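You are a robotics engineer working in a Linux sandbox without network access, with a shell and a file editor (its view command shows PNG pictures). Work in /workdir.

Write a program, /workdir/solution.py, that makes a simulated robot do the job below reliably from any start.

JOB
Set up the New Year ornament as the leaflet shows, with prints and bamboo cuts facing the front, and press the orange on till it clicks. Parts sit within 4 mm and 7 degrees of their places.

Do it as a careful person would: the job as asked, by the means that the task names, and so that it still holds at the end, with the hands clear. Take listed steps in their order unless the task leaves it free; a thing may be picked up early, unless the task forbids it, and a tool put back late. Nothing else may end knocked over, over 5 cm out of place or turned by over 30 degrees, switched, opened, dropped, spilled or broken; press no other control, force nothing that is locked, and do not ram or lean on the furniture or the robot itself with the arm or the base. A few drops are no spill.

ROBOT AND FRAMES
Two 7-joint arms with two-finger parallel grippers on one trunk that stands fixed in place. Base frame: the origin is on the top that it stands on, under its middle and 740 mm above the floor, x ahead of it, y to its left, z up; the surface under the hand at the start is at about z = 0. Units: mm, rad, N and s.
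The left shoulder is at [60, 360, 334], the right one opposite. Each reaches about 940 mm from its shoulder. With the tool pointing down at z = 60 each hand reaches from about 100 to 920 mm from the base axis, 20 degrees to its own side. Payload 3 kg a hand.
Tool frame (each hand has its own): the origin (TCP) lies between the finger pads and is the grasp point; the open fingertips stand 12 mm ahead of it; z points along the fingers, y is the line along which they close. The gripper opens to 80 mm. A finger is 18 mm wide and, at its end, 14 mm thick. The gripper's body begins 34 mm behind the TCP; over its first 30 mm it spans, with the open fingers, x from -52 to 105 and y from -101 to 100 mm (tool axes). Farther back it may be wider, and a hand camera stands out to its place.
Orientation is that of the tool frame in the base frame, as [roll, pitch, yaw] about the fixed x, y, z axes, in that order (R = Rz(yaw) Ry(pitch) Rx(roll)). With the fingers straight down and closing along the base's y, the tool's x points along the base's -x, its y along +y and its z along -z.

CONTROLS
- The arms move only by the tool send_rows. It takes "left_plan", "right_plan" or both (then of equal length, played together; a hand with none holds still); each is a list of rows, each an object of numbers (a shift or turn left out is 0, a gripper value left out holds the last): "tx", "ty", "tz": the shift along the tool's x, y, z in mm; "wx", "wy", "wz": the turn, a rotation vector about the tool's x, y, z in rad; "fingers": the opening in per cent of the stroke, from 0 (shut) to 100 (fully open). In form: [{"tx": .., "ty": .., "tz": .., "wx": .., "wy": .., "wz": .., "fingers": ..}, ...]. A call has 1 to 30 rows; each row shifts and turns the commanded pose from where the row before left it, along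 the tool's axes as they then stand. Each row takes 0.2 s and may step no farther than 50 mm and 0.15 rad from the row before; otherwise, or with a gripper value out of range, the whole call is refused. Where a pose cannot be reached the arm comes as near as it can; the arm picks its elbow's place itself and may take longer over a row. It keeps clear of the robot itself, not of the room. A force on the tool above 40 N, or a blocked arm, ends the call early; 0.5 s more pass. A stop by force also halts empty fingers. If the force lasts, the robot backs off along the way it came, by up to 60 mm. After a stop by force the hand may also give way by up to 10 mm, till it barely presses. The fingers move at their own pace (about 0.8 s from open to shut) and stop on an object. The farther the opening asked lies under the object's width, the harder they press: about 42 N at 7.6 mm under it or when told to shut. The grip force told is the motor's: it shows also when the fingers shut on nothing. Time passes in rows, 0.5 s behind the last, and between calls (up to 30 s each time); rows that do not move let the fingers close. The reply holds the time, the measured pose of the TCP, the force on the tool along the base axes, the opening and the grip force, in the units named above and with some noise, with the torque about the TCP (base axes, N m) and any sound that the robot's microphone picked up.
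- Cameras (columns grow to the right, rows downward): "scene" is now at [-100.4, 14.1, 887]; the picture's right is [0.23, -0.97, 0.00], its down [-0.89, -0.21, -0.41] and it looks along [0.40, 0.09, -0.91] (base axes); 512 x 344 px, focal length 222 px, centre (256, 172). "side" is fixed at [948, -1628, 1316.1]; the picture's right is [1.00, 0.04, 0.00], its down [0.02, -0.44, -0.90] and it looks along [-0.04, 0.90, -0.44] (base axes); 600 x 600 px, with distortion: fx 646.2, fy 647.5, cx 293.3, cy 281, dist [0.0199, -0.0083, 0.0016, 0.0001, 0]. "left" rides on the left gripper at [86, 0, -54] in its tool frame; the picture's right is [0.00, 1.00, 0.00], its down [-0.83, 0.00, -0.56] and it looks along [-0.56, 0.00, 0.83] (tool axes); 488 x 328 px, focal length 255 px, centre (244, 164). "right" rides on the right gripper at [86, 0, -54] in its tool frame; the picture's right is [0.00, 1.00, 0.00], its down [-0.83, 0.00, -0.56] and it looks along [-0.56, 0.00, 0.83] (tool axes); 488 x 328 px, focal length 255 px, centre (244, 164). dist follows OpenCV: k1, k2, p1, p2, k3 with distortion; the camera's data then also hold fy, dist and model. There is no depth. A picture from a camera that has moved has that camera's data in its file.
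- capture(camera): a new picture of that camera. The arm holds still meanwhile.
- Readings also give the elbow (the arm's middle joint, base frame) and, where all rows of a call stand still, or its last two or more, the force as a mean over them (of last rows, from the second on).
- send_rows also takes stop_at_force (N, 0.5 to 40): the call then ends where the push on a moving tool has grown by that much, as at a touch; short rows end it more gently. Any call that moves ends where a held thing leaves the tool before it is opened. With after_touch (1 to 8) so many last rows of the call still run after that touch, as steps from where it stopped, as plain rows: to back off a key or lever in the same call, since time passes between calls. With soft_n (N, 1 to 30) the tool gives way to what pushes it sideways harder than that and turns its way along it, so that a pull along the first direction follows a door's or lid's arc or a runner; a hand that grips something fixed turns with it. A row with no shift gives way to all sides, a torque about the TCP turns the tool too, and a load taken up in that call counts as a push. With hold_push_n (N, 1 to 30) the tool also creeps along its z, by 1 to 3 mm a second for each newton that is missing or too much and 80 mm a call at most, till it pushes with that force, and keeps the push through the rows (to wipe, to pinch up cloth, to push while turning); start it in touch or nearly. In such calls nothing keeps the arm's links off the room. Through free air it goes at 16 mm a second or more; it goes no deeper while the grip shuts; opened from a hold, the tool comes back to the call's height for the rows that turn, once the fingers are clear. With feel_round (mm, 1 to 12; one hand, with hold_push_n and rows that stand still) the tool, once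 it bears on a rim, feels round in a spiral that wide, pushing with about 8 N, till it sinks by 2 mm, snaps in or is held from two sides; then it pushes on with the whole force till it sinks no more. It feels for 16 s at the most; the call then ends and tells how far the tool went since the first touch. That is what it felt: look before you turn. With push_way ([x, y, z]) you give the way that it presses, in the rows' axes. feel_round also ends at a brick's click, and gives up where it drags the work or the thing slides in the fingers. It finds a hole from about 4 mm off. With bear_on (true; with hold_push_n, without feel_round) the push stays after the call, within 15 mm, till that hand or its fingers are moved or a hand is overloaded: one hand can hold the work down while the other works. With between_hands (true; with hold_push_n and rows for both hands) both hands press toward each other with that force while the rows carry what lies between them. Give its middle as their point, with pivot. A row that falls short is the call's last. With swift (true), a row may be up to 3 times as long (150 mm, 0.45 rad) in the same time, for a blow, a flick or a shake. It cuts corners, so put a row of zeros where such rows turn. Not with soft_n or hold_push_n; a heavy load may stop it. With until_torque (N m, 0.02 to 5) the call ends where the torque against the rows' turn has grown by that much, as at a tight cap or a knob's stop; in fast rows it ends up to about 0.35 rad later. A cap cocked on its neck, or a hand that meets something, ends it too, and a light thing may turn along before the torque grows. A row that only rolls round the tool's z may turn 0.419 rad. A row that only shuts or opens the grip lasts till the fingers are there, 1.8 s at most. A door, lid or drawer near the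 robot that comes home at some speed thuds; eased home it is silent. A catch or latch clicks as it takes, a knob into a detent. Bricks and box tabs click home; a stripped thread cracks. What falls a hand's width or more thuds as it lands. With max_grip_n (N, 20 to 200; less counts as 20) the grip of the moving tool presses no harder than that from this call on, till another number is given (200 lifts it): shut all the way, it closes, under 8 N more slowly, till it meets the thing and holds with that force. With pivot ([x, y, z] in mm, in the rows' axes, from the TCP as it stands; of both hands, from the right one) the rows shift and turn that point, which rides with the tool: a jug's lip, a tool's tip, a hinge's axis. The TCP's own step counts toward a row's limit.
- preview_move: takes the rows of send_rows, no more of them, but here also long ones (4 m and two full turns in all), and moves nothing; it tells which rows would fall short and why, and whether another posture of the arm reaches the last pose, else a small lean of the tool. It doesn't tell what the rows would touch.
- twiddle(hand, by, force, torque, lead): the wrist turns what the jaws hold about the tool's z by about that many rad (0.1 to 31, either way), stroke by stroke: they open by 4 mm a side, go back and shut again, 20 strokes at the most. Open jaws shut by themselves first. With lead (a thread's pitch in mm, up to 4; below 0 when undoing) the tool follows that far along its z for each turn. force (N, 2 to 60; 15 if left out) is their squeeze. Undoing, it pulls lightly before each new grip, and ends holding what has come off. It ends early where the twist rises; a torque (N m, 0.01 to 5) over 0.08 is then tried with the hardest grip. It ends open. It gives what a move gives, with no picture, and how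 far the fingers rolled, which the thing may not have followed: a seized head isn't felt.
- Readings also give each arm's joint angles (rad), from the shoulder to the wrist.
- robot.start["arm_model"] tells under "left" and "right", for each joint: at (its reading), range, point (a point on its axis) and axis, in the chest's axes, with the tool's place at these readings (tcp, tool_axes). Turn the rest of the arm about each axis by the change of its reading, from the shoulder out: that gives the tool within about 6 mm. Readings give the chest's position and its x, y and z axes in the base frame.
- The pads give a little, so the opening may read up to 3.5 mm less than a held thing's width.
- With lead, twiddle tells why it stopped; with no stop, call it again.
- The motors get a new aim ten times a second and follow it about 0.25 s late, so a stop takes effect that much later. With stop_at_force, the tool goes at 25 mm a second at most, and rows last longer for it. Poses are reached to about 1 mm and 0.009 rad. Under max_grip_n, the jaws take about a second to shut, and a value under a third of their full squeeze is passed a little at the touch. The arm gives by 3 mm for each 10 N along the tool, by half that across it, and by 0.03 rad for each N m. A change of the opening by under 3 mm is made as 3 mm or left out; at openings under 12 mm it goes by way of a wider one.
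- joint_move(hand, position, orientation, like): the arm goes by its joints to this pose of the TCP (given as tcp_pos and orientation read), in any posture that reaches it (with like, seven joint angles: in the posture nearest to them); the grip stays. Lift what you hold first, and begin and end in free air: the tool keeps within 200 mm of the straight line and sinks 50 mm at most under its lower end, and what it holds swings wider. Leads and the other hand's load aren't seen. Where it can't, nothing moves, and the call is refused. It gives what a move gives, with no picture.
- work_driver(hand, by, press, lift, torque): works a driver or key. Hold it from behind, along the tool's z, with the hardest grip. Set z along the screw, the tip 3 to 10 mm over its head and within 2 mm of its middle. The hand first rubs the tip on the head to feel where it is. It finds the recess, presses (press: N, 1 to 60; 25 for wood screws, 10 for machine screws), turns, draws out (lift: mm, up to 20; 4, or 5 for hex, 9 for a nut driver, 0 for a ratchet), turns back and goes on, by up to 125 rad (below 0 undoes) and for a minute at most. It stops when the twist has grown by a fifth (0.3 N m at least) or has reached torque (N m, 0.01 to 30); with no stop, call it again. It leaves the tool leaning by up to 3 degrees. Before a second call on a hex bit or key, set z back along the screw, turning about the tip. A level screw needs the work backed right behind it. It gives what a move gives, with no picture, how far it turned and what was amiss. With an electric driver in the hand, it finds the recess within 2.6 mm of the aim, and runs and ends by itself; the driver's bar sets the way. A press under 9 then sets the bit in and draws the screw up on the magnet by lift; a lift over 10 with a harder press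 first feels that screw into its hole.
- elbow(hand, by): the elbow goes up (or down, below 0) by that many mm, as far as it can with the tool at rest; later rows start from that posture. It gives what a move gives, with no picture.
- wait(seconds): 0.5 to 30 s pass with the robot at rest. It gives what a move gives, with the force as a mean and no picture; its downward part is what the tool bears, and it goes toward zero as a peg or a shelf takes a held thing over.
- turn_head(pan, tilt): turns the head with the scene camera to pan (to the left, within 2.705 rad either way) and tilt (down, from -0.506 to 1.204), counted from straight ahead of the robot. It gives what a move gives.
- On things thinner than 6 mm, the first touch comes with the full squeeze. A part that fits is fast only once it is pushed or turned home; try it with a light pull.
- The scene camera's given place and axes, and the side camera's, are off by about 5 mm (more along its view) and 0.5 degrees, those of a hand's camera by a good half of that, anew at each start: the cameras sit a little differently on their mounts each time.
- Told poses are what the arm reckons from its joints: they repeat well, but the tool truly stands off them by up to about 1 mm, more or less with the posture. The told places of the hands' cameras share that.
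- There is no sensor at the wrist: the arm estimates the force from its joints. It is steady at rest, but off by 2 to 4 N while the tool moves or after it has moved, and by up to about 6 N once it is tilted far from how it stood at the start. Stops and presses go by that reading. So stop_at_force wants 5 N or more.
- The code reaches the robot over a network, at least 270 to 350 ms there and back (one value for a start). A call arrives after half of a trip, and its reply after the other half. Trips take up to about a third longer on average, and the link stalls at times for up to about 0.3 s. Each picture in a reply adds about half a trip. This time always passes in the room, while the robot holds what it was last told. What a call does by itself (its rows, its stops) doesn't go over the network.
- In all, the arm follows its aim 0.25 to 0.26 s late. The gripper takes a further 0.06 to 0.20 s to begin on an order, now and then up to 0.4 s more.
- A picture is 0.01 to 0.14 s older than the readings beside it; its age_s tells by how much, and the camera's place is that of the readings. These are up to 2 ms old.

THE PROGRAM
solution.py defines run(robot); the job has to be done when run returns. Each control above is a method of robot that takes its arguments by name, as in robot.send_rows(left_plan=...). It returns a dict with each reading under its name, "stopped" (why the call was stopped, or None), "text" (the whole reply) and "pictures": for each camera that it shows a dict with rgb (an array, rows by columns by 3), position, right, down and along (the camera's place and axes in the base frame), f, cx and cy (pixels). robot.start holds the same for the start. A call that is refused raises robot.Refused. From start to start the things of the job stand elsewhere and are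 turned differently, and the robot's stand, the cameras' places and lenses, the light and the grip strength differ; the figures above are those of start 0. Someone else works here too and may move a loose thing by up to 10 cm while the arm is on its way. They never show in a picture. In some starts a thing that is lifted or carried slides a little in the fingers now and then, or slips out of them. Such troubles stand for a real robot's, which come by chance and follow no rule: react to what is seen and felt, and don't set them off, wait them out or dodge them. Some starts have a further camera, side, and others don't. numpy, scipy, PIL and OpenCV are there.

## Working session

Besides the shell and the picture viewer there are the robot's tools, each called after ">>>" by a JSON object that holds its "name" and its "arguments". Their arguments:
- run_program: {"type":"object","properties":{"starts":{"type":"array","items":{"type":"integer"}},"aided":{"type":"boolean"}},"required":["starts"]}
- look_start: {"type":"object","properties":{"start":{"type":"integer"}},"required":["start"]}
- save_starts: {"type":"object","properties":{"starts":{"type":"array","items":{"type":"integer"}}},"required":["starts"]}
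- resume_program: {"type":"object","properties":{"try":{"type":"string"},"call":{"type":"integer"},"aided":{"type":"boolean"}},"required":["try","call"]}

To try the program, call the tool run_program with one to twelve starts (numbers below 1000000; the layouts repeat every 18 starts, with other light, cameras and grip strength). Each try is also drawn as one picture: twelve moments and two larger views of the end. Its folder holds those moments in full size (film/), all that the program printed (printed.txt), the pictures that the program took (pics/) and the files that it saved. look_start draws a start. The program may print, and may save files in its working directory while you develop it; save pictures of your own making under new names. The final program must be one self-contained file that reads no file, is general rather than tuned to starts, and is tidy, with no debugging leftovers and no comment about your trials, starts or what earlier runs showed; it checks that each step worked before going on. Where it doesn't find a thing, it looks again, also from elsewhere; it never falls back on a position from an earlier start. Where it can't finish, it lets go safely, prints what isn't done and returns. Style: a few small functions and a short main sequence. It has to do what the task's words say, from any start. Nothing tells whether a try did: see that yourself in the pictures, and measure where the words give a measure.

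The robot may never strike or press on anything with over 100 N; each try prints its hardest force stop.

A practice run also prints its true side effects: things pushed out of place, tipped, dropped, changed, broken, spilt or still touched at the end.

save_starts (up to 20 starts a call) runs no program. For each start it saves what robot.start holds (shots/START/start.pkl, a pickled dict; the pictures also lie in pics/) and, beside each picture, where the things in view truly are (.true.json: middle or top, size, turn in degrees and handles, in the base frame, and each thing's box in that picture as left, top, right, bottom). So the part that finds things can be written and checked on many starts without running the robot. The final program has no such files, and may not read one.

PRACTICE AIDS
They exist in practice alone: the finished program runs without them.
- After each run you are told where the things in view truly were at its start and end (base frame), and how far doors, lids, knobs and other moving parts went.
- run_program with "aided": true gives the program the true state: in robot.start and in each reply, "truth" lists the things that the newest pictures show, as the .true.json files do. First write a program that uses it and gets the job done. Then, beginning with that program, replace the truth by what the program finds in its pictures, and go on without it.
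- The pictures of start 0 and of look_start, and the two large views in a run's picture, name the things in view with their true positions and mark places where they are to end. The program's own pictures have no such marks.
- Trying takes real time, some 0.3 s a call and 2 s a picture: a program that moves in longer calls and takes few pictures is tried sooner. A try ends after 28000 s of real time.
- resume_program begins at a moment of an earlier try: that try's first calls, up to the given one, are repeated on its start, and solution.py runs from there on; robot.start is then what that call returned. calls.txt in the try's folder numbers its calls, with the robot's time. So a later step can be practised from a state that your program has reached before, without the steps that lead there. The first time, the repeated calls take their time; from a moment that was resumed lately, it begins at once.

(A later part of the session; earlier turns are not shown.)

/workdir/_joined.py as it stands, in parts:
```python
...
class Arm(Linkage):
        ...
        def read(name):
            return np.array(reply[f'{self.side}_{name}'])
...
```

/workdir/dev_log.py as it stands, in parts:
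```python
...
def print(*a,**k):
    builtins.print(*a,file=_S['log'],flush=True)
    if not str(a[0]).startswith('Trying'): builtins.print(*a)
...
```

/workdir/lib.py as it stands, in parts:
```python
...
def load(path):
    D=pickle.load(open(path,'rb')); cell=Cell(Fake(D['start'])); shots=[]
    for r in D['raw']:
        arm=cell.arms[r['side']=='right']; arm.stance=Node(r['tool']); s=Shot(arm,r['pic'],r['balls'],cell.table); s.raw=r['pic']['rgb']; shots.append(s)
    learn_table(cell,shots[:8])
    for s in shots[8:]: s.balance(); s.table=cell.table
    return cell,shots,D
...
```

View /workdir/pics/a.png

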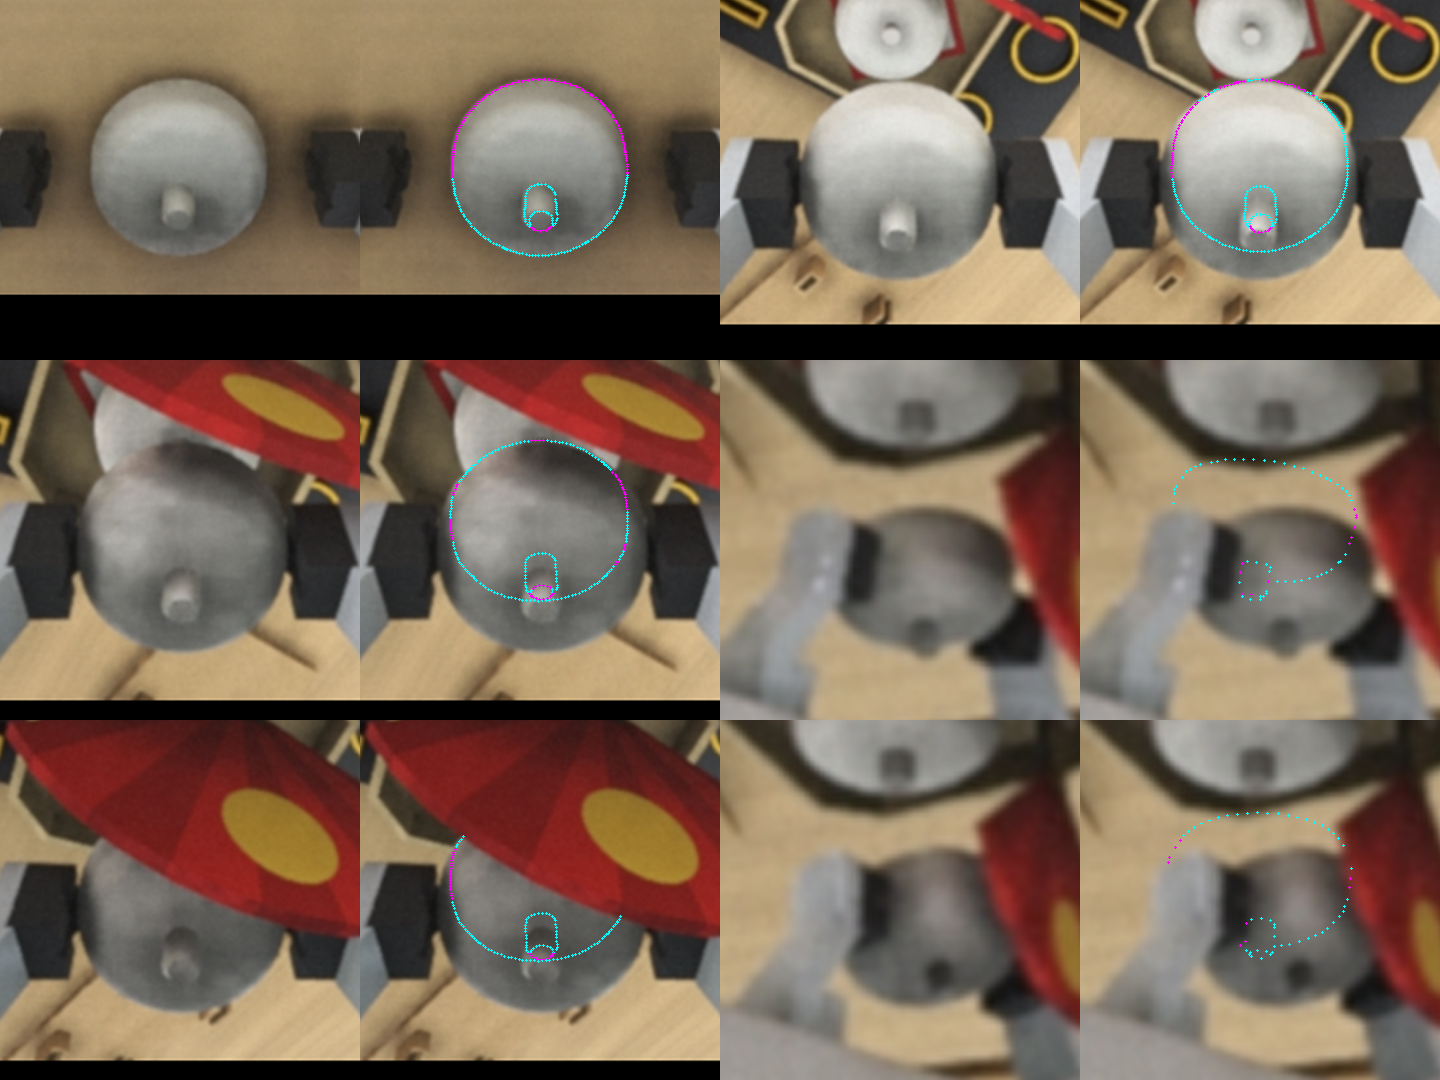

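```bash
cd /workdir && cat > t91.py <<'E'
import glob,re,numpy as np
tot=0
for f in sorted(glob.glob('runs/02[2-7]*/log.txt')):
    L=open(f).read().split('\n')
    for i,l in enumerate(L):
        if 'guesses' in l and ' watch ' in L[i+1]:
            g=np.array(re.findall(r'-?\d+',l),float); tot+=1
            if len(g)>1 and g[1:].max()>g[0]+10:
                w=L[i+1]
                print(f[5:-8],g.astype(int),re.sub(r'c\d+ t\d+ |watch |miss \[.*?\]|\s+(?=\s)','',w)[:150])
print(tot)
E
python t91.py | grep -v 027_start104 | cut -c1-190; ls runs | awk -F_ '{print $1}' | uniq -c | tr '\n' ' '
```

```text
023_start0 [ 43   4 104 104  74]  21 screen merit 1.04 r1.00/33  err [-0.2 0. -6.4] yaw 0 tilt 1/1 slip [ 0. 0. -0. 0. 0. 0.]
023_start0 [ 86 106 107 106 106]  25 screen merit 1.09 r0.60/42 l1.00/385  err [ 0.2 -0.3 -0.4] yaw 0 tilt 0/0 slip [ 1.2 0.1 -6.9 -0. 0.1 0.1]
023_start1 [15 11 61 42 79]  16 screen merit 0.79 r0.87/39  err [ 0.2 -0.4 -8.4] yaw -0 tilt 0/0 slip [ 0. -0. -0. 0. 0. 0.]
023_start1 [ 72 116 117  68  66]  17 screen merit 1.17 r0.38/21 l1.00/478  err [ 0.2 -1. 0.4] yaw -1 tilt 0/0 slip [ 2.2 -0. -8.1 0. -0.2 -0. ]
023_start1 [70 81 80 74 69]  67 orange merit 0.81 r0.47/99 l0.00/10  err [-3.2 0.5 0.5] yaw -0 tilt 0/0 slip [ 2.3 0.3 -1.7 -3.4 -0. -19.6]
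023_start1 [ 63 104  61  61  63]  70 orange merit 1.04 r0.69/114 l0.50/10  err [-0.8 -0. 0.2] yaw 0 tilt 0/1 slip [ 0. 0.3 -0.7 -3.4 -0.1 -19.6]
023_start11 [68 72 51 84 82]  21 screen merit 0.84 l0.81/113  err [ 1.2 1.1 -7.7] yaw 0 tilt 2/0 slip [ 0. 0. -0. 0. 0. 0.]
023_start11 [19 34 35 35 35]  22 screen merit 0.37 l0.74/89 r1.00/63  err [ 0.2 0.4 -0. ] yaw -0 tilt 2/2 slip [-0.6 0.1 -8.6 -0. 1.8 0.1]
023_start11 [81 93 93 92 94]  53 fan merit 0.94 r0.84/81 l0.75/143  err [0.1 0.1 0.9] yaw 0 tilt 0/0 slip [ 0.8 -0. -1. -0. -0.1 0. ]
023_start11 [ 94 111  93  96  84]  65 small mochi merit 1.10 r0.73/198 l0.39/28  err [ 0. -0. -0.5] yaw 0 tilt 2/0 slip [-0. 0. 0. -0. 1.5 -0. ]
023_start12 [71 67 87 77 75] 101 small mochi merit 0.87 l0.43/221  err [-0.3 -2.5 -6.7] yaw 0 tilt 3/1 slip [-0. 0. 0. 0. 0. 0.]
023_start12 [12 35 35 36  7] 103 small mochi merit 0.34 l0.55/199 r0.84/19  err [ 0.3 -0.4 -0.5] yaw -0 tilt 4/4 slip [ 3. 0. -5. -0.1 3.8 0.1]
023_start12 [ 84 115 114 111 117] 117 orange merit 1.17 l0.79/92  err [-1.1 -1.4 1.1] yaw -0 tilt 1/1 slip [-0. 0. -0. 0. 0. 0.]
023_start12 [ 93 104 105 105 103] 118 orange merit 1.07 l0.78/93 r1.00/15  err [-0.2 -1.8 0.4] yaw 0 tilt 1/0 slip [ 0.2 -2.5 -0. 6.6 -0.3 39.2]
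023_start12 [58 54 70 78 64] 121 orange merit 0.78 l0.58/88 r0.50/22  err [ 0.3 -5.9 -4.4] yaw -0 tilt 1/0 slip [ 5.6 -2.5 4.6 6.5 -0.6 39.3]
023_start12 [-33 -28 -20 -22 -24] 142 tub merit -0.20 r0.27/530  err [-140.1 147.8 127.9] yaw -0 tilt 3/165 slip [ 0. -0. 0. 0. 0. 0.]
023_start12 [ 48 120 120 120 113] 229 bamboo merit 1.20 r0.98/183  err [ 1.2 -0.4 -0.2] yaw -1 tilt 0/0 slip [-0. 0. 0. 0. 0. 0.]
023_start12 [112 127 128 127 127] 249 bamboo merit 1.28 r0.97/176  err [ 0.2 -0.4 -0.1] yaw -2 tilt 1/1 slip [-0. 0. -0.1 1.1 0.6 -1.4]
023_start12 [109 124 123 122 122] 269 bamboo merit 1.24 r0.97/179  err [-0.1 -0.9 -0.4] yaw -1 tilt 1/1 slip [ 0.1 0. -0.1 2.8 1.1 -3.4]
023_start12 [ 46  37 135 134 134] 301 bamboo merit 1.35 l0.98/176  err [ 0.5 -2.6 -0.6] yaw -1 tilt 1/1 slip [ 0. -0. -0. 0. 0. 0.]
023_start13 [11 26 17 33 17]  16 screen merit 0.33 r1.00/39  err [ 0.7 0.6 -2.6] yaw -0 tilt 0/0 slip [-0. -0. -0. 0. 0. 0.]
023_start13 [ 41  42 132 132 132]  26 tray merit 1.34 l0.90/504  err [ 0.3 -0.4 0.4] yaw -0 tilt 1/1 slip [0. 0. 0. 0. 0. 0.]
023_start13 [ 92 122 122 119 123]  53 fan merit 1.23 l0.87/120 r0.89/183  err [-0.3 -0.4 0.2] yaw 0 tilt 3/3 slip [-3.4 0. -1. -0. 3.1 0.1]
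023_start13 [118 131 130 130 123]  63 small mochi merit 1.31 r0.96/164 l0.50/40  err [0.1 0.1 0. ] yaw 0 tilt 1/0 slip [ 0.1 -0. -0. -0. 0.7 -0. ]
023_start13 [ 90 118 118 118 120]  73 orange merit 1.20 r0.98/112 l0.89/9  err [ 1.1 -0.1 1.2] yaw 0 tilt 1/1 slip [ 2. -0. -1.1 0. -0.3 -0. ]
023_start14 [-15  -3  50  -4  40]  16 screen merit 0.50 r1.00/24  err [ 1. -0.4 -6.1] yaw -0 tilt 0/0 slip [ 0. -0. -0. 0. 0. 0.]
023_start14 [28 39 37 59 32]  17 screen merit 0.59 r0.79/34 l0.78/105  err [ 0.1 0.1 -0.7] yaw -0 tilt 0/0 slip [ 1.1 0.1 -5.8 -0. 0. 0.1]
023_start14 [ 85  99 102 103 101]  58 fan merit 1.03 l0.81/240  err [4.9 0.1 2.7] yaw 0 tilt 5/0 slip [ 0. -0. -0. 0. 0. 0.]
023_start14 [ 93 117 116 117 118]  59 fan merit 1.17 l0.83/230 r0.95/150  err [0.4 0.2 0.5] yaw -0 tilt 4/5 slip [-2.9 -0. 2. -0. -4.4 0.1]
023_start14 [ 95 106 103  78 106]  73 small mochi merit 1.05 r0.69/230 l0.27/15  err [ 0.1 0.2 -0.4] yaw 0 tilt 1/0 slip [ 0.1 0. -0. 0. 1.5 0.1]
023_start16 [103 116 117 117 115]  58 small mochi merit 1.16 r0.76/216 l0.58/31  err [ 0.1 0.9 -0.3] yaw 0 tilt 2/0 slip [ 0.1 -0. -0.2 -0. 1.8 -0.1]
023_start16 [ 84  61 101  60  61]  69 orange merit 1.01 l0.61/127 r0.86/14  err [-0.1 0.7 -0.3] yaw 0 tilt 0/1 slip [ 0.5 -0.4 -1.1 3.5 -0.1 19.7]
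023_start16 [59 66 66 71 72] 123 barrel merit 0.72 r0.63/305 l0.00/0  err [-0.2 -0.3 0.7] yaw 3 tilt 1/0 slip [ 1.1 -0. -0.6 0.4 1.1 -0.6]
023_start2 [ 40  42 132 132  83]  26 tray merit 1.32 r0.85/497  err [-0.6 0.1 0.1] yaw 0 tilt 3/3 slip [ 0. -0. 0. 0. 0. 0.]
023_start2 [52 71 71 70 71]  56 small mochi merit 0.71 r0.73/210  err [ 0.3 -0.2 -0.1] yaw -0 tilt 2/3 slip [ 0. -0. 0. 0. 0. 0.]
023_start2 [ 91 112 111 112 114]  66 orange merit 1.14 r0.79/104  err [-2.7 -0.1 1. ] yaw -0 tilt 0/0 slip [ 0. -0. -0. 0. 0. 0.]
023_start2 [ 70 103 106 104 104]  67 orange merit 1.07 r0.70/100 l0.92/13  err [-0.1 -0.1 -0.7] yaw -0 tilt 0/1 slip [ -1.9 0.9 1.3 -3.6 0.3 -19.7]
023_start2 [ 91  91 109  91  91] 138 plaque merit 1.09 r0.86/156 l0.94/78  err [-0.9 -0.2 -0.6] yaw -0 tilt 0/0 slip [ 0. 0. 0.4 0. -0.2 -0.1]
023_start3 [17 47 45 45 -3]  21 screen merit 0.47 r0.71/24  err [-0.4 -0.1 2.3] yaw -0 tilt 0/0 slip [ 0. 0. -0. 0. 0. 0.]
023_start3 [70 87 91 71 60] 139 plaque merit 0.91 l0.96/149 r0.77/91  err [-0.5 -1.6 1.6] yaw -0 tilt 2/1 slip [-1.6 0. -1.8 -0. 2.8 0.1]
023_start5 [-11  -2  -7  -2  11]  16 screen merit 0.11 l0.71/28  err [-0.1 -0.4 -8.4] yaw -0 tilt 0/0 slip [ 0. -0. -0. 0. 0. 0.]
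023_start5 [27 44 44 43 44]  17 screen merit 0.42 l0.00/19 r1.00/103  err [-0.1 0.3 -0.2] yaw -1 tilt 0/0 slip [ 1.1 0. -7.8 -0. -0.1 0. ]
023_start5 [ 95 106 106 104 109]  66 orange merit 1.08 r0.82/39  err [0.2 1.5 0.5] yaw -0 tilt 1/0 slip [0. 0. 0. 0. 0. 0.]
023_start7 [58 62 60 54 70]  21 screen merit 0.70 l1.00/34  err [-0.1 0.2 -4.7] yaw -0 tilt 0/0 slip [-0. 0. 0. 0. 0. 0.]
023_start7 [ 83 125 124  81  82]  23 screen merit 1.25 l0.97/40 r0.76/581  err [-0.9 0.5 0. ] yaw 0 tilt 0/0 slip [ 0.9 -0. -5.2 0. 0.2 -0. ]
023_start7 [ 79 104 104 125 100] 150 barrel merit 1.25 l0.87/200  err [0.6 1.3 0.8] yaw -1 tilt 0/0 slip [ 0. 0. -0. 0. 0. 0.]
023_start8 [-51 -45 -56 -28 -45]  16 screen merit -0.28 l0.50/2  err [0.7 0.5 3.6] yaw -0 tilt 0/0 slip [ 0. 0. -0. 0. 0. 0.]
023_start8 [68 88 88 88 88]  17 screen merit 0.89 l0.94/17 r0.99/340  err [-0.9 0.1 0.6] yaw 0 tilt 0/1 slip [-1.7 -0.1 2.3 0. 0.3 -0.1]
023_start8 [40 48 51 51 47] 124 barrel merit 0.52 r0.62/329 l0.00/0  err [ 1.5 -0.5 0.7] yaw -0 tilt 2/0 slip [ 2.2 -0. -0.9 -0.1 2.2 0.3]
023_start8 [87 90 98 95 98] 132 plaque merit 0.98 l0.68/276 r0.73/51  err [-0.4 0.2 -0.4] yaw -0 tilt 1/0 slip [ 0.3 0. -0.3 0. 1.1 0.1]
025_start58 [23 36 22 96 94]  16 screen merit 0.96 r1.00/77  slip [ 0. -0. -0. 0. 0. 0.]
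025_start58 [ 89 127 126 127 127]  17 screen merit 1.27 r0.51/37 l0.82/435  slip [ 1.7 -0. -5.5 -0. -0.5 -0. ]
025_start58 [10 20 25 14 26]  65 small mochi merit 0.25 r0.00/0 l0.36/44  slip [ 2.1 -0. 5.3 -0. -4.9 0.1]
025_start58 [34 48 48 49 37]  66 small mochi merit 0.48 r0.00/0 l0.42/33  slip [-0.7 -0. 0.2 -0. -5.1 0.2]
025_start58 [13 21 10  5 29]  69 small mochi merit 0.28 r0.00/0 l0.46/35  slip [ 1.9 -0. 6.7 -0. -8.7 0.4]
025_start58 [25 56 -4  4  3]  72 small mochi merit 0.52 r0.00/0 l0.72/36  slip [ 0.2 -0. 8.5 -0. -8.9 0.4]
025_start58 [14 34 79 78 79] 156 plaque merit 0.79 r0.72/131  slip [ 0. -0. 0. 0. 0. 0.]
025_start60 [48 45 71 93 76]  19 screen merit 0.93 r0.78/300  slip [0. 0. 0. 0. 0. 0.]
025_start60 [59 95 94 80 95]  20 screen merit 0.95 r0.85/301 l0.88/459  slip [ 2.1 0. -7.8 -0. -0.3 0. ]
025_start60 [62 85 84 55 87] 134 plaque merit 0.87 r0.97/146  slip [ 0. -0. 0. 0. 0. 0.]
025_start61 [67 66 83 94 74]  75 orange merit 0.94 r0.63/95 l0.38/13  slip [ 6.2 0.1 4.3 -3.4 -0.3 -19.5]
025_start61 [-13   3  -2   5 -29] 121 bamboo merit 0.07 l0.42/274  slip [-0. -0. 0. 0. 0. 0.]
025_start61 [-22  -9 -35 -43 -23] 123 bamboo merit -0.09 l0.28/245  slip [ 1.8 -0.2 -0.3 -5.4 1.9 4.8]
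025_start61 [ 79 130 130 131 132] 133 bamboo merit 1.32 l0.97/258  slip [ 0.4 0. 1.2 4. 0.1 -4.8]
025_start63 [58 64 80 36 64]  16 screen merit 0.80 r0.75/145  slip [-0. -0. -0. 0. 0. 0.]
025_start63 [ 47  37 138 138 138]  29 tray merit 1.38 l0.91/503  slip [-0. -0. 0. 0. 0. 0.]
025_start63 [ 55  80 138 138 138]  30 tray merit 1.38 l0.91/635 r0.86/650  slip [-0.4 -0. 5.6 -0. -1.9 0.3]
025_start63 [76 86 88 86 88]  51 fan merit 0.88 r0.74/168 l0.88/119  slip [0.8 0. 0.2 0. 1.5 0. ]
025_start63 [77 92 92 93 92]  71 fan merit 0.92 r0.79/243 l0.96/100  slip [-0.2 0. -0.8 0. 0.1 -0.1]
025_start63 [71 80 81 80 82]  91 orange merit 0.83 r0.25/92 l0.95/19  slip [-1.1 -0.2 1.8 3.4 -0.3 19.5]
025_start63 [ 68 108 106  54  68]  92 orange merit 1.09 r0.71/110 l0.94/18  slip [-1.2 -0.2 0.7 3.4 -0.4 19.5]
025_start64 [12 18 38  7 77]  16 screen merit 0.77 l0.72/132  slip [ 0. 0. -0. 0. 0. 0.]
025_start64 [ 66 117 116  54 117]  17 screen merit 1.19 l0.81/90 r1.00/496  slip [ 1.9 0. -6.4 0. -1.8 0. ]
025_start64 [46 55 55 54 61]  70 orange merit 0.61 l0.40/106 r0.44/18  slip [ 6.8 -0. 3.7 -0. 0.3 -0.1]
025_start66 [58 39 39 33 99]  21 screen merit 0.99 r0.71/393  slip [ 0. -0. 0. 0. 0. 0.]
025_start66 [24 13 38 37 36]  22 screen merit 0.38 r0.81/348 l0.36/56  slip [ 1.7 0.1 -0.9 -0. -0.2 0.1]
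025_start66 [37 36 58 71 64]  28 screen merit 0.71 r0.96/72 l1.00/63  slip [-7.1 0.1 -3. -0.1 -3.2 0.2]
025_start66 [107 122 121 122 116]  69 small mochi merit 1.22 r0.89/204 l0.33/42  slip [-0.2 -0. 0.1 -0. 1. -0. ]
025_start66 [ 90 112 122 121 122]  77 orange merit 1.22 r0.89/112  slip [-0. -0. 0. 0. 0. 0.]
025_start66 [111 125 117 117 125]  79 orange merit 1.25 r0.88/109 l0.80/10  slip [ -0.7 1.1 0.3 -3.3 -0.1 -19.6]
025_start66 [71 82 79 81 55] 150 plaque merit 0.82 l0.83/141  slip [-0. -0. 0. 0. 0. 0.]
025_start68 [-3 18  3  2 12]  16 screen merit -0.04 r0.90/31  slip [0. 0. 0. 0. 0. 0.]
025_start68 [23 20 20 50 51]  17 screen merit 0.51 r0.98/309 l0.98/91  slip [ 3.3 0. -2.8 0. -0.4 0. ]
025_start68 [39 60 31 30 30]  18 screen merit 0.60 r1.00/36 l1.00/73  slip [ 2.3 0. -3.2 0. -0.3 -0. ]
025_start68 [ 7 14 29 32 29]  20 screen merit 0.32 r0.78/36 l0.64/56  slip [ 0.7 0. -3.6 0. 0.1 0. ]
025_start68 [35 33 33 61 27]  22 screen merit 0.61 r0.72/158 l0.97/60  slip [ 2.2 0.1 -3.2 -0. 0.1 0.1]
025_start68 [43 62 63 64 62]  69 small mochi merit 0.64 r0.95/118  slip [-0. 0. -0. 0. 0. 0.]
025_start68 [66 95 95 92 94] 190 barrel merit 0.95 r0.67/464  slip [0. 0. 0. 0. 0. 0.]
025_start69 [23 30 79 42 28]  16 screen merit 0.79 r0.87/128  slip [ 0. 0. -0. 0. 0. 0.]
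025_start69 [ 59 107 106 106  58]  17 screen merit 1.07 r0.85/86 l0.99/462  slip [ 3.1 -0. -7.2 -0. -1.1 -0. ]
025_start69 [59 73 74 75 73]  68 orange merit 0.75 r0.41/112 l0.33/9  slip [ 2. 0.4 -1.6 -3.5 -0. -19.7]
025_start69 [56 56 56 57 96]  69 orange merit 0.96 r0.61/120 l0.78/9  slip [ -0.4 0.4 -0.8 -3.6 0.2 -19.8]
025_start71 [31 90 55 56 83]  16 screen merit 0.90 l0.79/290  slip [-0. 0. -0. 0. 0. 0.]
025_start71 [104 136 137 132 130]  17 screen merit 1.37 l0.60/95 r0.95/446  slip [ 1.8 -0.1 -3.2 0. -0.5 -0.1]
025_start71 [ 89  80  80  67 104]  71 orange merit 1.04 r0.65/101 l0.73/11  slip [ 0.7 -0.4 -0.8 5.2 0.2 29.4]
025_start71 [62 70 70 68 81]  73 orange merit 0.81 r0.31/61 l0.52/21  slip [-2.3 -0.4 7.8 5.2 0.5 29.3]
025_start71 [67 74 78 74 75] 145 plaque merit 0.77 r0.56/356 l0.75/53  slip [-1. 0. 1. 0. 2.5 0.1]
025_start72 [45 94 35 81 74]  21 screen merit 0.94 r0.87/75  slip [ 0. 0. -0. 0. 0. 0.]
025_start72 [ 94 106  79  78  78]  65 small mochi merit 1.07 l0.69/213 r0.38/26  slip [ 0.1 -0. -0.1 -0. 2.2 -0. ]
025_start72 [56 43 70 43 70] 121 bamboo merit 0.70 r0.82/290 l0.00/0  slip [-2.3 0. 1.4 0.5 -0.4 0.4]
025_start72 [54 74 69 75 74] 122 bamboo merit 0.74 r0.78/281 l1.00/6  slip [ 0.1 -0. -0. 2.1 0.7 1.7]
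025_start72 [46 66 66 52 66] 125 bamboo merit 0.65 r0.80/283 l0.40/5  slip [-0.6 -0. 0.3 2.2 0.7 1.8]
025_start74 [35 62 65 63 63]  16 screen merit 0.65 r0.59/128  slip [-0. 0. -0. 0. 0. 0.]
025_start74 [ 66 117 126 137 145]  17 screen merit 1.45 r0.96/99 l0.99/411  slip [-5. -0.1 -8.7 0. 0. -0.1]
025_start74 [57 68 68 68 63]  69 orange merit 0.69 r0.33/113 l0.00/11  slip [ 2.4 0.2 -1.7 -3.4 -0.3 -19.7]
025_start74 [67 87 55 53 85]  72 orange merit 0.87 r0.49/109 l0.50/12  slip [ 0.1 0.2 -0.6 -3.4 -0.4 -19.7]
025_start74 [ 84 103 102 102 103] 116 tub merit 1.03 l0.87/518  slip [-2. -0. -0.1 -3.4 -0.4 -9.4]
025_start74 [14 16 49 48 51] 124 tub merit 0.51 l0.35/506  slip [ 0. -0. 0. 0. 0. 0.]
025_start74 [48 83 82 82 82] 125 tub merit 0.83 l0.62/580  slip [ 3.8 -0.6 -4.1 -0.3 -12.2 -10. ]
025_start77 [58 64 72 69 67]  16 screen merit 0.72 l1.00/23  slip [-0. -0. 0. 0. 0. 0.]
025_start77 [49 61 61 61 62]  17 screen merit 0.62 l1.00/22 r1.00/102  slip [ 0.9 -0. -4.9 -0. -0.1 -0. ]
025_start77 [84 95 67 71 71]  60 small mochi merit 0.95 l0.69/224 r0.38/34  slip [-0.1 -0. 0.1 -0. 1.6 -0. ]
026_start73 [71 77 36 10 90]  16 screen merit 0.71 r0.88/74  slip [ 0. -0. -0. 0. 0. 0.]
026_start73 [115 118 128 128 128]  18 screen merit 1.28 r0.00/1 l0.89/355  slip [-4.6 0.1 -5.5 -0. 0.8 0.1]
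026_start73 [102 129 129  79 129]  27 tray merit 1.29 r0.82/578  slip [0. 0. 0. 0. 0. 0.]
026_start73 [77 90 68 90 89]  57 small mochi merit 0.90 l0.93/122  slip [0. 0. 0. 0. 0. 0.]
026_start73 [67 78 79 60 71]  61 small mochi merit 0.77 l0.54/220 r0.53/30  slip [ 0.7 0. -0.1 -3.4 1.9 -9.5]
026_start73 [54 60 71 58 55]  74 orange merit 0.72 r0.37/105 l0.35/17  slip [ 4.6 -0.7 3.6 6.9 -0. 39.3]
026_start73 [ 89 101 102 102 100]  80 tub merit 1.02 r0.83/507  slip [0. 0. 0. 0. 0. 0.]
026_start73 [ 88  91 108  90  89] 116 tub merit 1.08 r0.82/293 l0.76/98  slip [ 0.3 0. -1.3 -0.1 -8. 0.1]
026_start73 [68 79 79 80 87] 139 tub merit 0.87 r0.63/366 l0.86/130  slip [ 0.3 0. -0.5 -0.1 -1.5 0.1]
026_start73 [ 94 109 107 108 105] 140 tub merit 1.08 r0.75/400  slip [ 0.2 0. -0.2 -0.1 0.6 0.1]
026_start75 [58 45 76 94 63]  21 screen merit 0.94 r0.94/106  slip [ 0. -0. -0. 0. 0. 0.]
026_start75 [25 21 58 60 59]  23 screen merit 0.60 r0.80/30 l0.93/72  slip [-6.9 -0. -5.9 0. -6.2 -0.1]
026_start75 [106 131 131 131 130]  72 orange merit 1.31 l0.97/77  slip [-0. 0. -0. 0. 0. 0.]
026_start75 [68 93 93 93 67] 136 plaque merit 0.93 l1.00/138  slip [ 0. -0. -0. 0. 0. 0.]
026_start75 [82 98 96 90 95] 137 plaque merit 0.97 l0.93/138 r0.95/87  slip [ 2.1 -0. -1.2 -0. -0.9 -0. ]
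026_start79 [ 75  85  86  77 100]  21 screen merit 1.00 l0.71/293  slip [ 0. -0. -0. 0. 0. 0.]
026_start79 [ 95 139 139 138 139]  22 screen merit 1.39 l0.83/94 r0.93/495  slip [ 2.4 0. -8. 0. -0.7 -0. ]
026_start79 [68 66 68 80 68]  78 orange merit 0.82 r0.49/95 l0.55/11  slip [-0.4 -1.8 0.5 5.2 -0.4 29.4]
026_start79 [ 91 102 101 102 103] 131 barrel merit 1.03 r0.67/294  slip [-0. 0. 0. 0. 0. 0.]
026_start79 [ 93 107 106 106 108] 142 plaque merit 1.08 r0.90/144 l0.76/54  slip [-0.9 0. 0.3 0. -0.8 -0.1]
026_start80 [70 87 67 71 77]  16 screen merit 0.87 l0.99/68  slip [ 0. 0. -0. 0. 0. 0.]
026_start80 [58 72 71 71 67] 123 barrel merit 0.72 r0.73/319  slip [-0. 0. 0. 0. 0. 0.]
026_start80 [33 35 37 37 45] 127 barrel merit 0.45 r0.53/323 l0.00/0  slip [-0.6 0. 0.4 0.2 -1.7 -0.5]
026_start80 [44 59 59 58 61] 137 plaque merit 0.61 r0.78/94 l0.98/47  slip [-0.2 -0. 0.4 0. 2.2 -0.1]
026_start83 [14 49 55 66 53]  21 screen merit 0.66 l0.99/69  slip [-0. -0. 0. 0. 0. 0.]
026_start83 [-7 44 44 42 47]  24 screen merit 0.47 l0.46/13 r1.00/64  slip [ 0.4 -0. -2.7 0. 0.2 -0. ]
026_start84 [56 59 64 62 74]  27 screen merit 0.74 r0.59/347  slip [-0. 0. 0. 0. 0. 0.]
026_start84 [39 60 60 60 60]  49 large mochi merit 0.60 l0.53/228 r0.59/73  slip [ 2.9 0. -4.9 0. -3.5 0. ]
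026_start84 [101 114 117 115 115]  78 orange merit 1.16 l0.85/128  slip [0. 0. 0. 0. 0. 0.]
026_start84 [ 82 107 109 108 109] 100 tub merit 1.09 l0.87/497  slip [0. 0. 0. 0. 0. 0.]
026_start84 [62 73 72 73 73] 153 plaque merit 0.73 l0.89/149  slip [-0.5 0. 0.6 -0. 2.3 0.1]
026_start84 [47 66 66 65 36] 154 plaque merit 0.66 l0.76/147  slip [ 0.2 0. -0.1 0. 0.1 0. ]
026_start85 [ 92  98  95 102 103]  54 fan merit 1.03 l0.68/234  slip [ 0. 0. -0. 0. 0. 0.]
026_start85 [72 83 82 83 83]  55 fan merit 0.84 l0.70/172 r0.68/148  slip [ 2.1 0. -3.3 0. 1.6 0. ]
026_start85 [ 90 109 109 109 110]  74 orange merit 1.10 r0.81/105  slip [ 0. 0. -0. 0. 0. 0.]
026_start85 [101 123 113 116 124] 122 bamboo merit 1.24 l0.84/261  slip [-0. -0. -0. 0. 0. 0.]
026_start86 [25 34 31 39 26]  16 screen merit 0.39 r0.81/304  slip [-0. 0. 0. 0. 0. 0.]
026_start86 [56 94 94 94 94]  17 screen merit 0.94 r0.87/305 l0.99/367  slip [-1. 0. -4.9 0. -4.2 0. ]
026_start86 [ 52  47 138 139 139]  27 tray merit 1.39 l0.95/599  slip [ 0. -0. 0. 0. 0. 0.]
026_start86 [104 116 116 116 115]  67 orange merit 1.16 r0.83/126  slip [-0. -0. -0. 0. 0. 0.]
026_start86 [62 73 71 72 70]  68 orange merit 0.73 r0.38/102 l0.00/0  slip [ 1.4 -0.8 -0.8 3.5 -0. 19.6]
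026_start86 [ 73  73  72  74 100]  74 orange merit 1.01 r0.69/117 l0.00/0  slip [-0.4 -0.8 -0.2 3.4 -0.4 19.5]
026_start88 [22 58 59 56 50]  16 screen merit 0.59 r1.00/45  slip [-0. 0. -0. 0. 0. 0.]
026_start88 [ 75 116 115 120 115]  17 screen merit 1.20 r1.00/43 l0.90/427  slip [ 1.2 -0. -7. -0. 0.1 -0. ]
026_start88 [49 54 57 62 61]  36 large mochi merit 0.62 l0.40/249  slip [-0. -0. -0. 0. 0. 0.]
026_start88 [37 58 58 58 58]  37 large mochi merit 0.58 l0.44/255 r0.80/49  slip [ 1.4 -0. -4. -0.1 1.9 0.1]
026_start89 [125 138 138 138 137]  18 screen merit 1.38 r0.50/20 l0.93/387  slip [ 1.1 0. -1. -0. -0.1 0. ]
026_start90 [ 89  94 107  96 102]  51 fan merit 1.07 r0.83/278  slip [ 0. -0. 0. 0. 0. 0.]
026_start90 [68 82 82 83 82]  52 fan merit 0.82 r0.78/312 l0.94/68  slip [-3.5 0. 4. 0. 0.7 -0.1]
026_start90 [110 121 121 121 121]  71 orange merit 1.22 r0.90/98  slip [-0. 0. 0. 0. 0. 0.]
026_start90 [30 29 38 29 41] 130 barrel merit 0.41 r0.56/320 l0.32/76  slip [-1.3 0.1 0.7 -3.4 -0.5 9.2]
026_start90 [43 55 54 28 54] 131 barrel merit 0.55 r0.68/329 l0.43/60  slip [ 0.9 0.1 -0.4 -3.8 0.5 10.5]
026_start90 [30 29 31 39 45] 134 barrel merit 0.45 r0.55/322 l0.49/45  slip [-0.6 0.1 0.3 -3.6 -0.3 9.8]
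026_start90 [57 69 45 68 69] 140 plaque merit 0.69 r0.82/136  slip [ 0. -0. -0. 0. 0. 0.]
026_start92 [58 69 51 72 51]  17 screen merit 0.72 r0.47/32 l1.00/108  slip [ 0.4 0.1 0.4 -0. -0.3 0.1]
027_start100 [-31 -35   5  18 -31]  16 screen merit 0.18 l1.00/32  slip [ 0. -0. -0. 0. 0. 0.]
027_start100 [ 95 135 135 135 135]  18 screen merit 1.38 l1.00/16 r0.98/466  slip [ 1.5 0.1 -5.2 -0. -0.3 0.1]
027_start101 [47 77 59 55 77]  21 screen merit 0.77 l0.53/15  slip [ 0. -0. 0. 0. 0. 0.]
027_start101 [41 55 55 56 55]  23 screen merit 0.56 l1.00/12 r1.00/49  slip [-1.9 0. 4.7 -0. 0.3 0. ]
027_start101 [76 76 74 87 69]  67 small mochi merit 0.87 r0.40/198  slip [ 0. 0. -0. 0. 0. 0.]
027_start101 [ 12  19  23   8 -11]  71 small mochi merit 0.23 r0.42/219 l0.00/0  slip [ 4.6 0. -4.1 -0.1 3.6 0.1]
027_start101 [64 95 96 96 95] 112 bamboo merit 0.96 r0.71/249  slip [ 0. -0. -0. 0. 0. 0.]
027_start101 [ 76 118 120 119 104] 123 bamboo merit 1.20 l0.85/234  slip [-0. -0. 0. 0. 0. 0.]
027_start101 [76 89 89 89 88] 157 plaque merit 0.89 r1.00/140  slip [-0. -0. 0. 0. 0. 0.]
027_start102 [42 43 43 60 43]  22 screen merit 0.60 r0.98/299 l0.89/55  slip [ 2.9 0.1 0.2 -0. -0.7 0.1]
027_start102 [28 64 65 64 -9]  24 screen merit 0.65 r1.00/326 l0.32/59  slip [ 3.7 0.1 0.2 -0. -0.1 0.2]
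027_start102 [38 65 65 65 63]  25 screen merit 0.65 r1.00/28 l1.00/70  slip [ 1.1 0.1 -0.4 -0. -0.1 0.1]
027_start102 [68 71 71 82 70]  27 screen merit 0.82 r0.99/299 l0.81/64  slip [ 3.1 0.1 0.4 -0. -0.6 0.1]
027_start102 [ 99 121 123 120 123]  78 orange merit 1.23 r0.84/134  slip [ 0. -0. 0. 0. 0. 0.]
027_start102 [ 96 114 112 107  94]  79 orange merit 1.14 r0.77/129 l0.46/13  slip [ -1. 0.8 0.5 -3.6 -0. -19.6]
027_start102 [51 70 68 69 62] 155 plaque merit 0.70 l0.84/109 r0.25/4  slip [-1.5 0. 0.7 -0. -0.1 0. ]
027_start105 [ 50  61 102 100 103]  48 large mochi merit 1.03 r0.56/291  slip [ 0. -0. 0. 0. 0. 0.]
027_start105 [ 87 100  99 101 101]  60 fan merit 0.99 l0.75/186 r0.81/147  slip [ 0.6 0. -0.5 -0. 0.6 0.1]
027_start105 [35 37 35 38 51]  83 small mochi merit 0.51 l0.00/0 r0.44/41  slip [-2.3 -0. 1.7 -0. 4.2 -0.1]
027_start105 [84 99 99 96 98]  93 orange merit 0.99 r0.56/98 l1.00/13  slip [ 0.3 -0.2 -0.5 3.4 -0.3 19.7]
027_start105 [ 52  97 113 112 112] 112 tub merit 1.13 l0.79/514  slip [-0. -0. -0. 0. 0. 0.]
027_start107 [77 54 85 90 89]  16 screen merit 0.90 r1.00/42  slip [0. 0. 0. 0. 0. 0.]
027_start107 [119 147 147 147 147]  17 screen merit 1.47 r1.00/39 l0.99/559  slip [ 1. 0. -4.7 0. 0.2 0. ]
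027_start107 [58 78 73 84 84]  46 fan merit 0.84 l0.73/157  slip [-0. -0. 0. 0. 0. 0.]
027_start107 [80 72 96 95 94]  48 fan merit 0.97 l0.80/185 r0.84/148  slip [ 5.5 -0. 5.6 0. 2.1 -0.1]
027_start107 [69 78 79 78 80]  71 orange merit 0.81 l0.41/112 r0.00/5  slip [ 2.3 -0.4 -1.5 5.1 -0.3 29.3]
027_start107 [65 65 79 66 61]  77 orange merit 0.80 l0.40/101 r0.60/10  slip [ 3.3 -0.4 5.7 5. -0.7 29.4]
027_start107 [14 16 36  8 14]  78 orange merit 0.37 l0.24/112 r0.31/13  slip [ 3.8 -0.4 2.5 5. -1. 29.4]
027_start107 [30 36 40 41 39]  79 orange merit 0.42 l0.17/109 r0.62/13  slip [ 4.1 -0.4 0.4 4.9 -1.3 29.3]
027_start107 [56 54 26 67 40]  82 orange merit 0.67 l0.47/104 r0.75/8  slip [ 8.7 -0.4 -3.6 4.8 -1.6 29.2]
027_start107 [13 12 46 63 -1]  83 orange merit 0.63 l0.31/72  slip [ 1.5 -0.5 -7.3 6.5 -1.3 39. ]
027_start107 [110 125 117 115 115]  96 orange merit 1.25 r0.90/73  slip [0. 0. 0. 0. 0. 0.]
027_start107 [ 98 124 121 121 123]  97 orange merit 1.25 r0.81/80 l1.00/24  slip [-1.5 0. 0.9 0. 0. -0. ]
027_start108 [-10  24  30  30  44]  21 screen merit 0.44 r0.43/155  slip [ 0. -0. -0. 0. 0. 0.]
027_start108 [ 79  65  73  76 101]  22 screen merit 1.01 r0.98/49 l0.90/350  slip [-8.8 0.1 3.7 -0. 0.5 0.1]
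027_start108 [12 23 21 23 19]  64 small mochi merit 0.23 l0.63/179 r0.45/29  slip [ 1.8 -0. -0.8 -0. 2.1 0. ]
027_start108 [-4  9  9 -3 10]  67 small mochi merit 0.11 l0.49/113 r0.45/20  slip [ 4.7 -0. 2.8 -0. -6.2 0. ]
027_start108 [-29  -1  13  14 -20]  70 small mochi merit 0.13 l0.62/138 r0.12/26  slip [ 3.2 -0. -0.8 -0.1 -2.3 0.1]
027_start108 [  5  21  22   9 -20]  71 small mochi merit 0.21 l0.65/188 r0.23/31  slip [ 1.6 -0. 0. -0.2 -3.3 0.1]
027_start108 [-5 19 19 19 23]  73 small mochi merit 0.22 l0.65/189 r0.22/23  slip [ 3.7 -0. -1.2 -0.3 -1.8 0.2]
027_start108 [-3 15 15 15 18]  76 small mochi merit 0.18 l0.60/191 r0.12/24  slip [ 5.1 -0. -2. -0.2 2.4 0.2]
027_start108 [-5  8 15 19 10]  79 small mochi merit 0.19 l0.56/210 r0.27/26  slip [-0.2 -0. -0.5 -0.3 2.5 0.2]
027_start108 [32 43 44 42 44] 151 barrel merit 0.46 r0.48/304 l0.80/85  slip [ 2. 0. -1.1 0. 1.1 -0.1]
027_start93 [ 78  79  86 109  55]  21 screen merit 1.09 r0.96/112  slip [ 0. 0. -0. 0. 0. 0.]
027_start94 [72 30 83 94 33]  16 screen merit 0.94 r0.98/246  slip [-0. 0. 0. 0. 0. 0.]
027_start94 [ 78 125 126 125 124]  17 screen merit 1.26 r1.00/46 l0.99/401  slip [-5.6 0.1 -3. -0. -6. 0.1]
027_start95 [82 11 61 22 99]  16 screen merit 0.99 l0.57/476  slip [-0. -0. 0. 0. 0. 0.]
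027_start95 [ 1 44 51 46 47]  21 screen merit 0.51 l0.52/281 r1.00/101  slip [-4.8 0.1 -2.3 -0. -3.3 0.1]
027_start95 [42 50 58 58 58]  22 screen merit 0.56 l0.63/238 r0.99/96  slip [-3.4 0.1 -2.4 -0.1 -3. 0.3]
027_start95 [-19 -26  25  32  -3]  50 fan merit 0.25 l0.25/155  slip [-0. -0. 0. 0. 0. 0.]
027_start95 [-16 -23  16  23  33]  51 fan merit 0.28 l0.33/274 r0.53/116  slip [-3.7 0. -4. -0. -2.9 0.1]
027_start95 [-1  1 -1 -3 38]  52 fan merit 0.36 l0.42/269 r0.34/117  slip [-13.1 0. -2.9 -0. -0.4 0.2]
027_start95 [44 51 48 61 51]  54 fan merit 0.61 l0.47/324 r0.63/149  slip [-3.1 0. -5.2 -0. 1.4 0.1]
027_start95 [39 43 76 72 76]  55 fan merit 0.73 l0.71/278 r0.71/164  slip [ 8.4 0. -13.7 -0. -0.9 0.3]
027_start95 [-16  -6  68  66  61]  58 fan merit 0.68 l0.63/252 r0.56/156  slip [ -0.3 0.1 -14.1 -0. 1.9 0.4]
027_start95 [54 67 54 55 42]  61 fan merit 0.67 l0.71/257 r0.42/147  slip [ 2.9 0.1 -19. -0. 4.2 0.4]
027_start95 [60 66 71 50 61]  70 fan merit 0.71 l0.61/297 r0.56/123  slip [ 0.9 0.1 -16.2 0. 7.3 0.5]
027_start95 [74 80 85 69 73]  78 fan merit 0.85 l0.71/165 r0.57/101  slip [ 1.4 0.1 -17. 0. 7.8 0.6]
027_start95 [70 87 70 82 72]  82 fan merit 0.87 l0.79/292 r0.54/99  slip [ 4.3 0.1 -17.6 0. 7.5 0.6]
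027_start95 [61 64 57 80 50]  87 fan merit 0.81 l0.68/295 r0.70/119  slip [ 8.6 0.1 -14.4 -0.1 -4.9 0.7]
027_start95 [ 91 101 102 101 100] 127 tub merit 1.01 l0.81/462  slip [ 0. -0. 0. 0. 0. 0.]
027_start95 [32 49 53 58 69] 139 bamboo merit 0.69 l0.37/241  slip [ 0. 0. -0. 0. 0. 0.]
027_start95 [ 55 107  58 107  61] 160 bamboo merit 1.08 l0.96/248 r0.87/107  slip [-1.1 0. 0.1 0.1 0.8 -0.1]
027_start95 [63 78 59 61 25] 161 bamboo merit 0.80 l0.54/238 r0.92/84  slip [-0.8 0. 0.7 0.2 2. -0.3]
027_start96 [24 28 64 55 56]  16 screen merit 0.64 r0.97/39  slip [ 0. -0. 0. 0. 0. 0.]
027_start96 [71 84 85 84 76]  59 small mochi merit 0.85 l0.70/216  slip [0. 0. 0. 0. 0. 0.]
027_start96 [108 121 121 110 112]  61 small mochi merit 1.21 l0.80/224 r0.47/36  slip [ 0. 0.4 0.1 -8.7 0.9 -28.6]
027_start96 [ 94 116 116 117 115]  69 orange merit 1.17 l0.77/117  slip [ 0. 0. -0. 0. 0. 0.]
027_start96 [70 93 93 93 94]  88 tub merit 0.94 r0.84/493  slip [ 0. -0. 0. 0. 0. 0.]
027_start96 [ 73 103 102 102 102]  98 tub merit 1.03 r0.89/494  slip [0. 0. 0. 0. 0. 0.]
027_start99 [27 79 60 77 68]  16 screen merit 0.79 r1.00/25  slip [-0. -0. 0. 0. 0. 0.]
027_start99 [120 135 136 135 127]  18 screen merit 1.35 r1.00/32 l0.91/410  slip [ 0.5 -0.1 -2.8 0. 0.1 -0.1]
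027_start99 [39 71 72 72 72]  56 small mochi merit 0.72 r0.64/196  slip [-0. -0. 0. 0. 0. 0.]
027_start99 [60 73 74 73 39]  75 orange merit 0.74 r0.34/120 l0.10/10  slip [ 1.8 -0.3 -1. 5.2 -0.3 29.5]
027_start99 [ 82 103 103  78  77] 121 bamboo merit 1.03 r0.83/344  slip [-0. 0. 0. 0. 0. 0.]
027_start99 [ 68 104 103 104 104] 143 barrel merit 1.04 l0.76/220  slip [-0. -0. 0. 0. 0. 0.]
2791
      1 002       1 003       1 004       1 005       1 006       1 007       1 008       1 011       1 012       1 013       1 014       8 015       1 016       2 017       2 018      12 019       5 020      10 021       1 022      12 023      12 024      12 025      12 026      12 027 
```

```bash
cd /workdir && for r in 015 019 020 021 023 024 025; do echo $r $(cat runs/${r}_*/log.txt 2>/dev/null | grep -c " watch ") $(cat runs/${r}_*/log.txt 2>/dev/null | grep " watch " | grep -c " err ") $(ls runs/${r}_*/s*.pkl 2>/dev/null | wc -l); done; python - <<'E'
import pickle,glob
for r in ('019','021','023'):
    f=sorted(glob.glob(f'/workdir/runs/{r}_*/s0*.pkl'))[20]; D=pickle.load(open(f,'rb')); print(f,D.keys(),D['shots'][0].keys(),D['truth'][0] if D['truth'] else None)
E
cat src/b_shape.py | sed -n 60,124p
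```

```text
015 0 0 8
019 0 0 0
020 108 108 165
021 444 444 936
023 785 785 1564
024 0 0 671
025 662 0 1429
    SIDES = unit(np.delete(grid(*[(-1, 0, 1)] * 3), 13, 0))

    def __init__(self, *skins):
        faces, colours, ends, sides, marked = [], [], [], [], []
        for points, colour in skins:
            ahead = np.roll(points, -1, 1)
            normal = unit(np.cross(ahead[1:] - points[:-1], points[1:] - ahead[:-1]))
            for corners in ((points[:-1], ahead[:-1], ahead[1:]), (points[:-1], ahead[1:], points[1:])):
                faces.append(np.stack(corners, 2).reshape(-1, 3, 3))
                colours.append(np.repeat(colour, points.shape[1], 0))
            change = np.r_[True, (colour[1:] != colour[:-1]).any(1), True]
            padded = np.concatenate([normal[:1], normal, normal[-1:]])
            ends += [np.stack([points, ahead], 2), np.stack([points[:-1], points[1:]], 2)]
            sides += [np.stack([padded[:-1], padded[1:]], 2), np.stack([np.roll(normal, 1, 1), normal], 2)]
            marked += [np.repeat(change, points.shape[1]), np.zeros(normal[..., 0].size, bool)]
        faces, colours = np.concatenate(faces), np.concatenate(colours)
        span = np.cross(faces[:, 1] - faces[:, 0], faces[:, 2] - faces[:, 0]) / 2
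        real = norm(span) > 1e-6
        self.faces, self.colours, self.normals = faces[real], colours[real], unit(span[real])
        self.ends, self.sides = (np.concatenate([a.reshape(-1, 2, 3) for a in part]) for part in (ends, sides))
        self.marked = np.concatenate(marked) | (dot(self.sides[:, 0], self.sides[:, 1]) < 0.75)
        self.corners = np.unique(self.faces.reshape(-1, 3).round(1), axis=0)
        self.middle = (self.corners.min(0) + self.corners.max(0)) / 2
        self.radius = norm(self.corners - self.middle).max()
        self.scatter(norm(span[real]))

    def scatter(self, areas, n=1500):
        """Spreads the dots evenly, and notes for each of SIDES which of them the shape does not hide from there."""
        a, b, c = np.outer([0.8191725, 0.6710436, 0.5497005], np.arange(n) + 0.5) % 1
        which = np.searchsorted(np.cumsum(areas), a * areas.sum())
        self.dots = np.einsum('cn,nck->nk', [1 - b ** 0.5, b ** 0.5 * c, b ** 0.5 * (1 - c)], self.faces[which])
        self.dot_faces, self.area, self.shown = which, areas.sum(), np.zeros((len(self.SIDES), n), bool)
        for side, shown in zip(self.SIDES, self.shown):
            eye = self.middle + 6 * self.radius * side
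            faces, rays = self.faces - eye, self.dots - eye
            nearness = cast(faces[dot(self.normals, faces[:, 0]) < -1e-3], rays)[1]
            shown[:] = (nearness < 1 + 0.05 / norm(rays)) | (abs(dot(self.normals[which], unit(rays)) - 0.1) < 0.2)

    def lit(self, faces, rise):
        """The faces' colours under light from above, where their normals rise by so much."""
        return self.colours[faces] * (1 - (1 - rise[..., None]) * [0.31, 0.365, 0.44])


def block(a, b, low, high, at=np.eye(4), corner=0, wall=1000):
    """Something to keep clear of: a box of half sizes a and b, perhaps with round corners or hollow."""
    return at @ flat(z=(low + high) / 2), np.array([a, b, (high - low) / 2]), corner, wall


def drum(r, low, high, at=np.eye(4)):
    return block(r, r, low, high, at, corner=r)


def clearance(spheres, blocks, floor=0, far=50):
    """Least distance of each set of balls from the blocks and a level floor, up to `far`."""
    centres, radii = spheres.reshape(-1, 4)[:, :3], spheres.reshape(-1, 4)[:, 3]
    least = np.minimum(centres[:, 2] - radii - floor, far)
    low = np.flatnonzero(centres[:, 2] - radii < far + max([T[2, 3] + abs(T[2, :3]) @ h for T, h, _, _ in blocks] + [0]))
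    for T, half, corner, wall in blocks:
        near = low[norm(centres[low] - T[:3, 3]) - radii[low] < norm(half) + far]
        x, y, z = (abs((centres[near] - T[:3, 3]) @ T[:3, :3]) - half + [corner, corner, 0]).T
        side = np.where((x > 0) & (y > 0), np.hypot(x, y), np.maximum(x, y)) - corner
        side = np.maximum(side, -side - wall)
        distance = np.where((side > 0) & (z > 0), np.hypot(side, z), np.maximum(side, z))
        least[near] = np.minimum(least[near], distance - radii[near])
    return least.reshape(spheres.shape[:-1]).min(-1)Traceback (most recent call last):
  File "<stdin>", line 3, in <module>
IndexError: list index out of range
```

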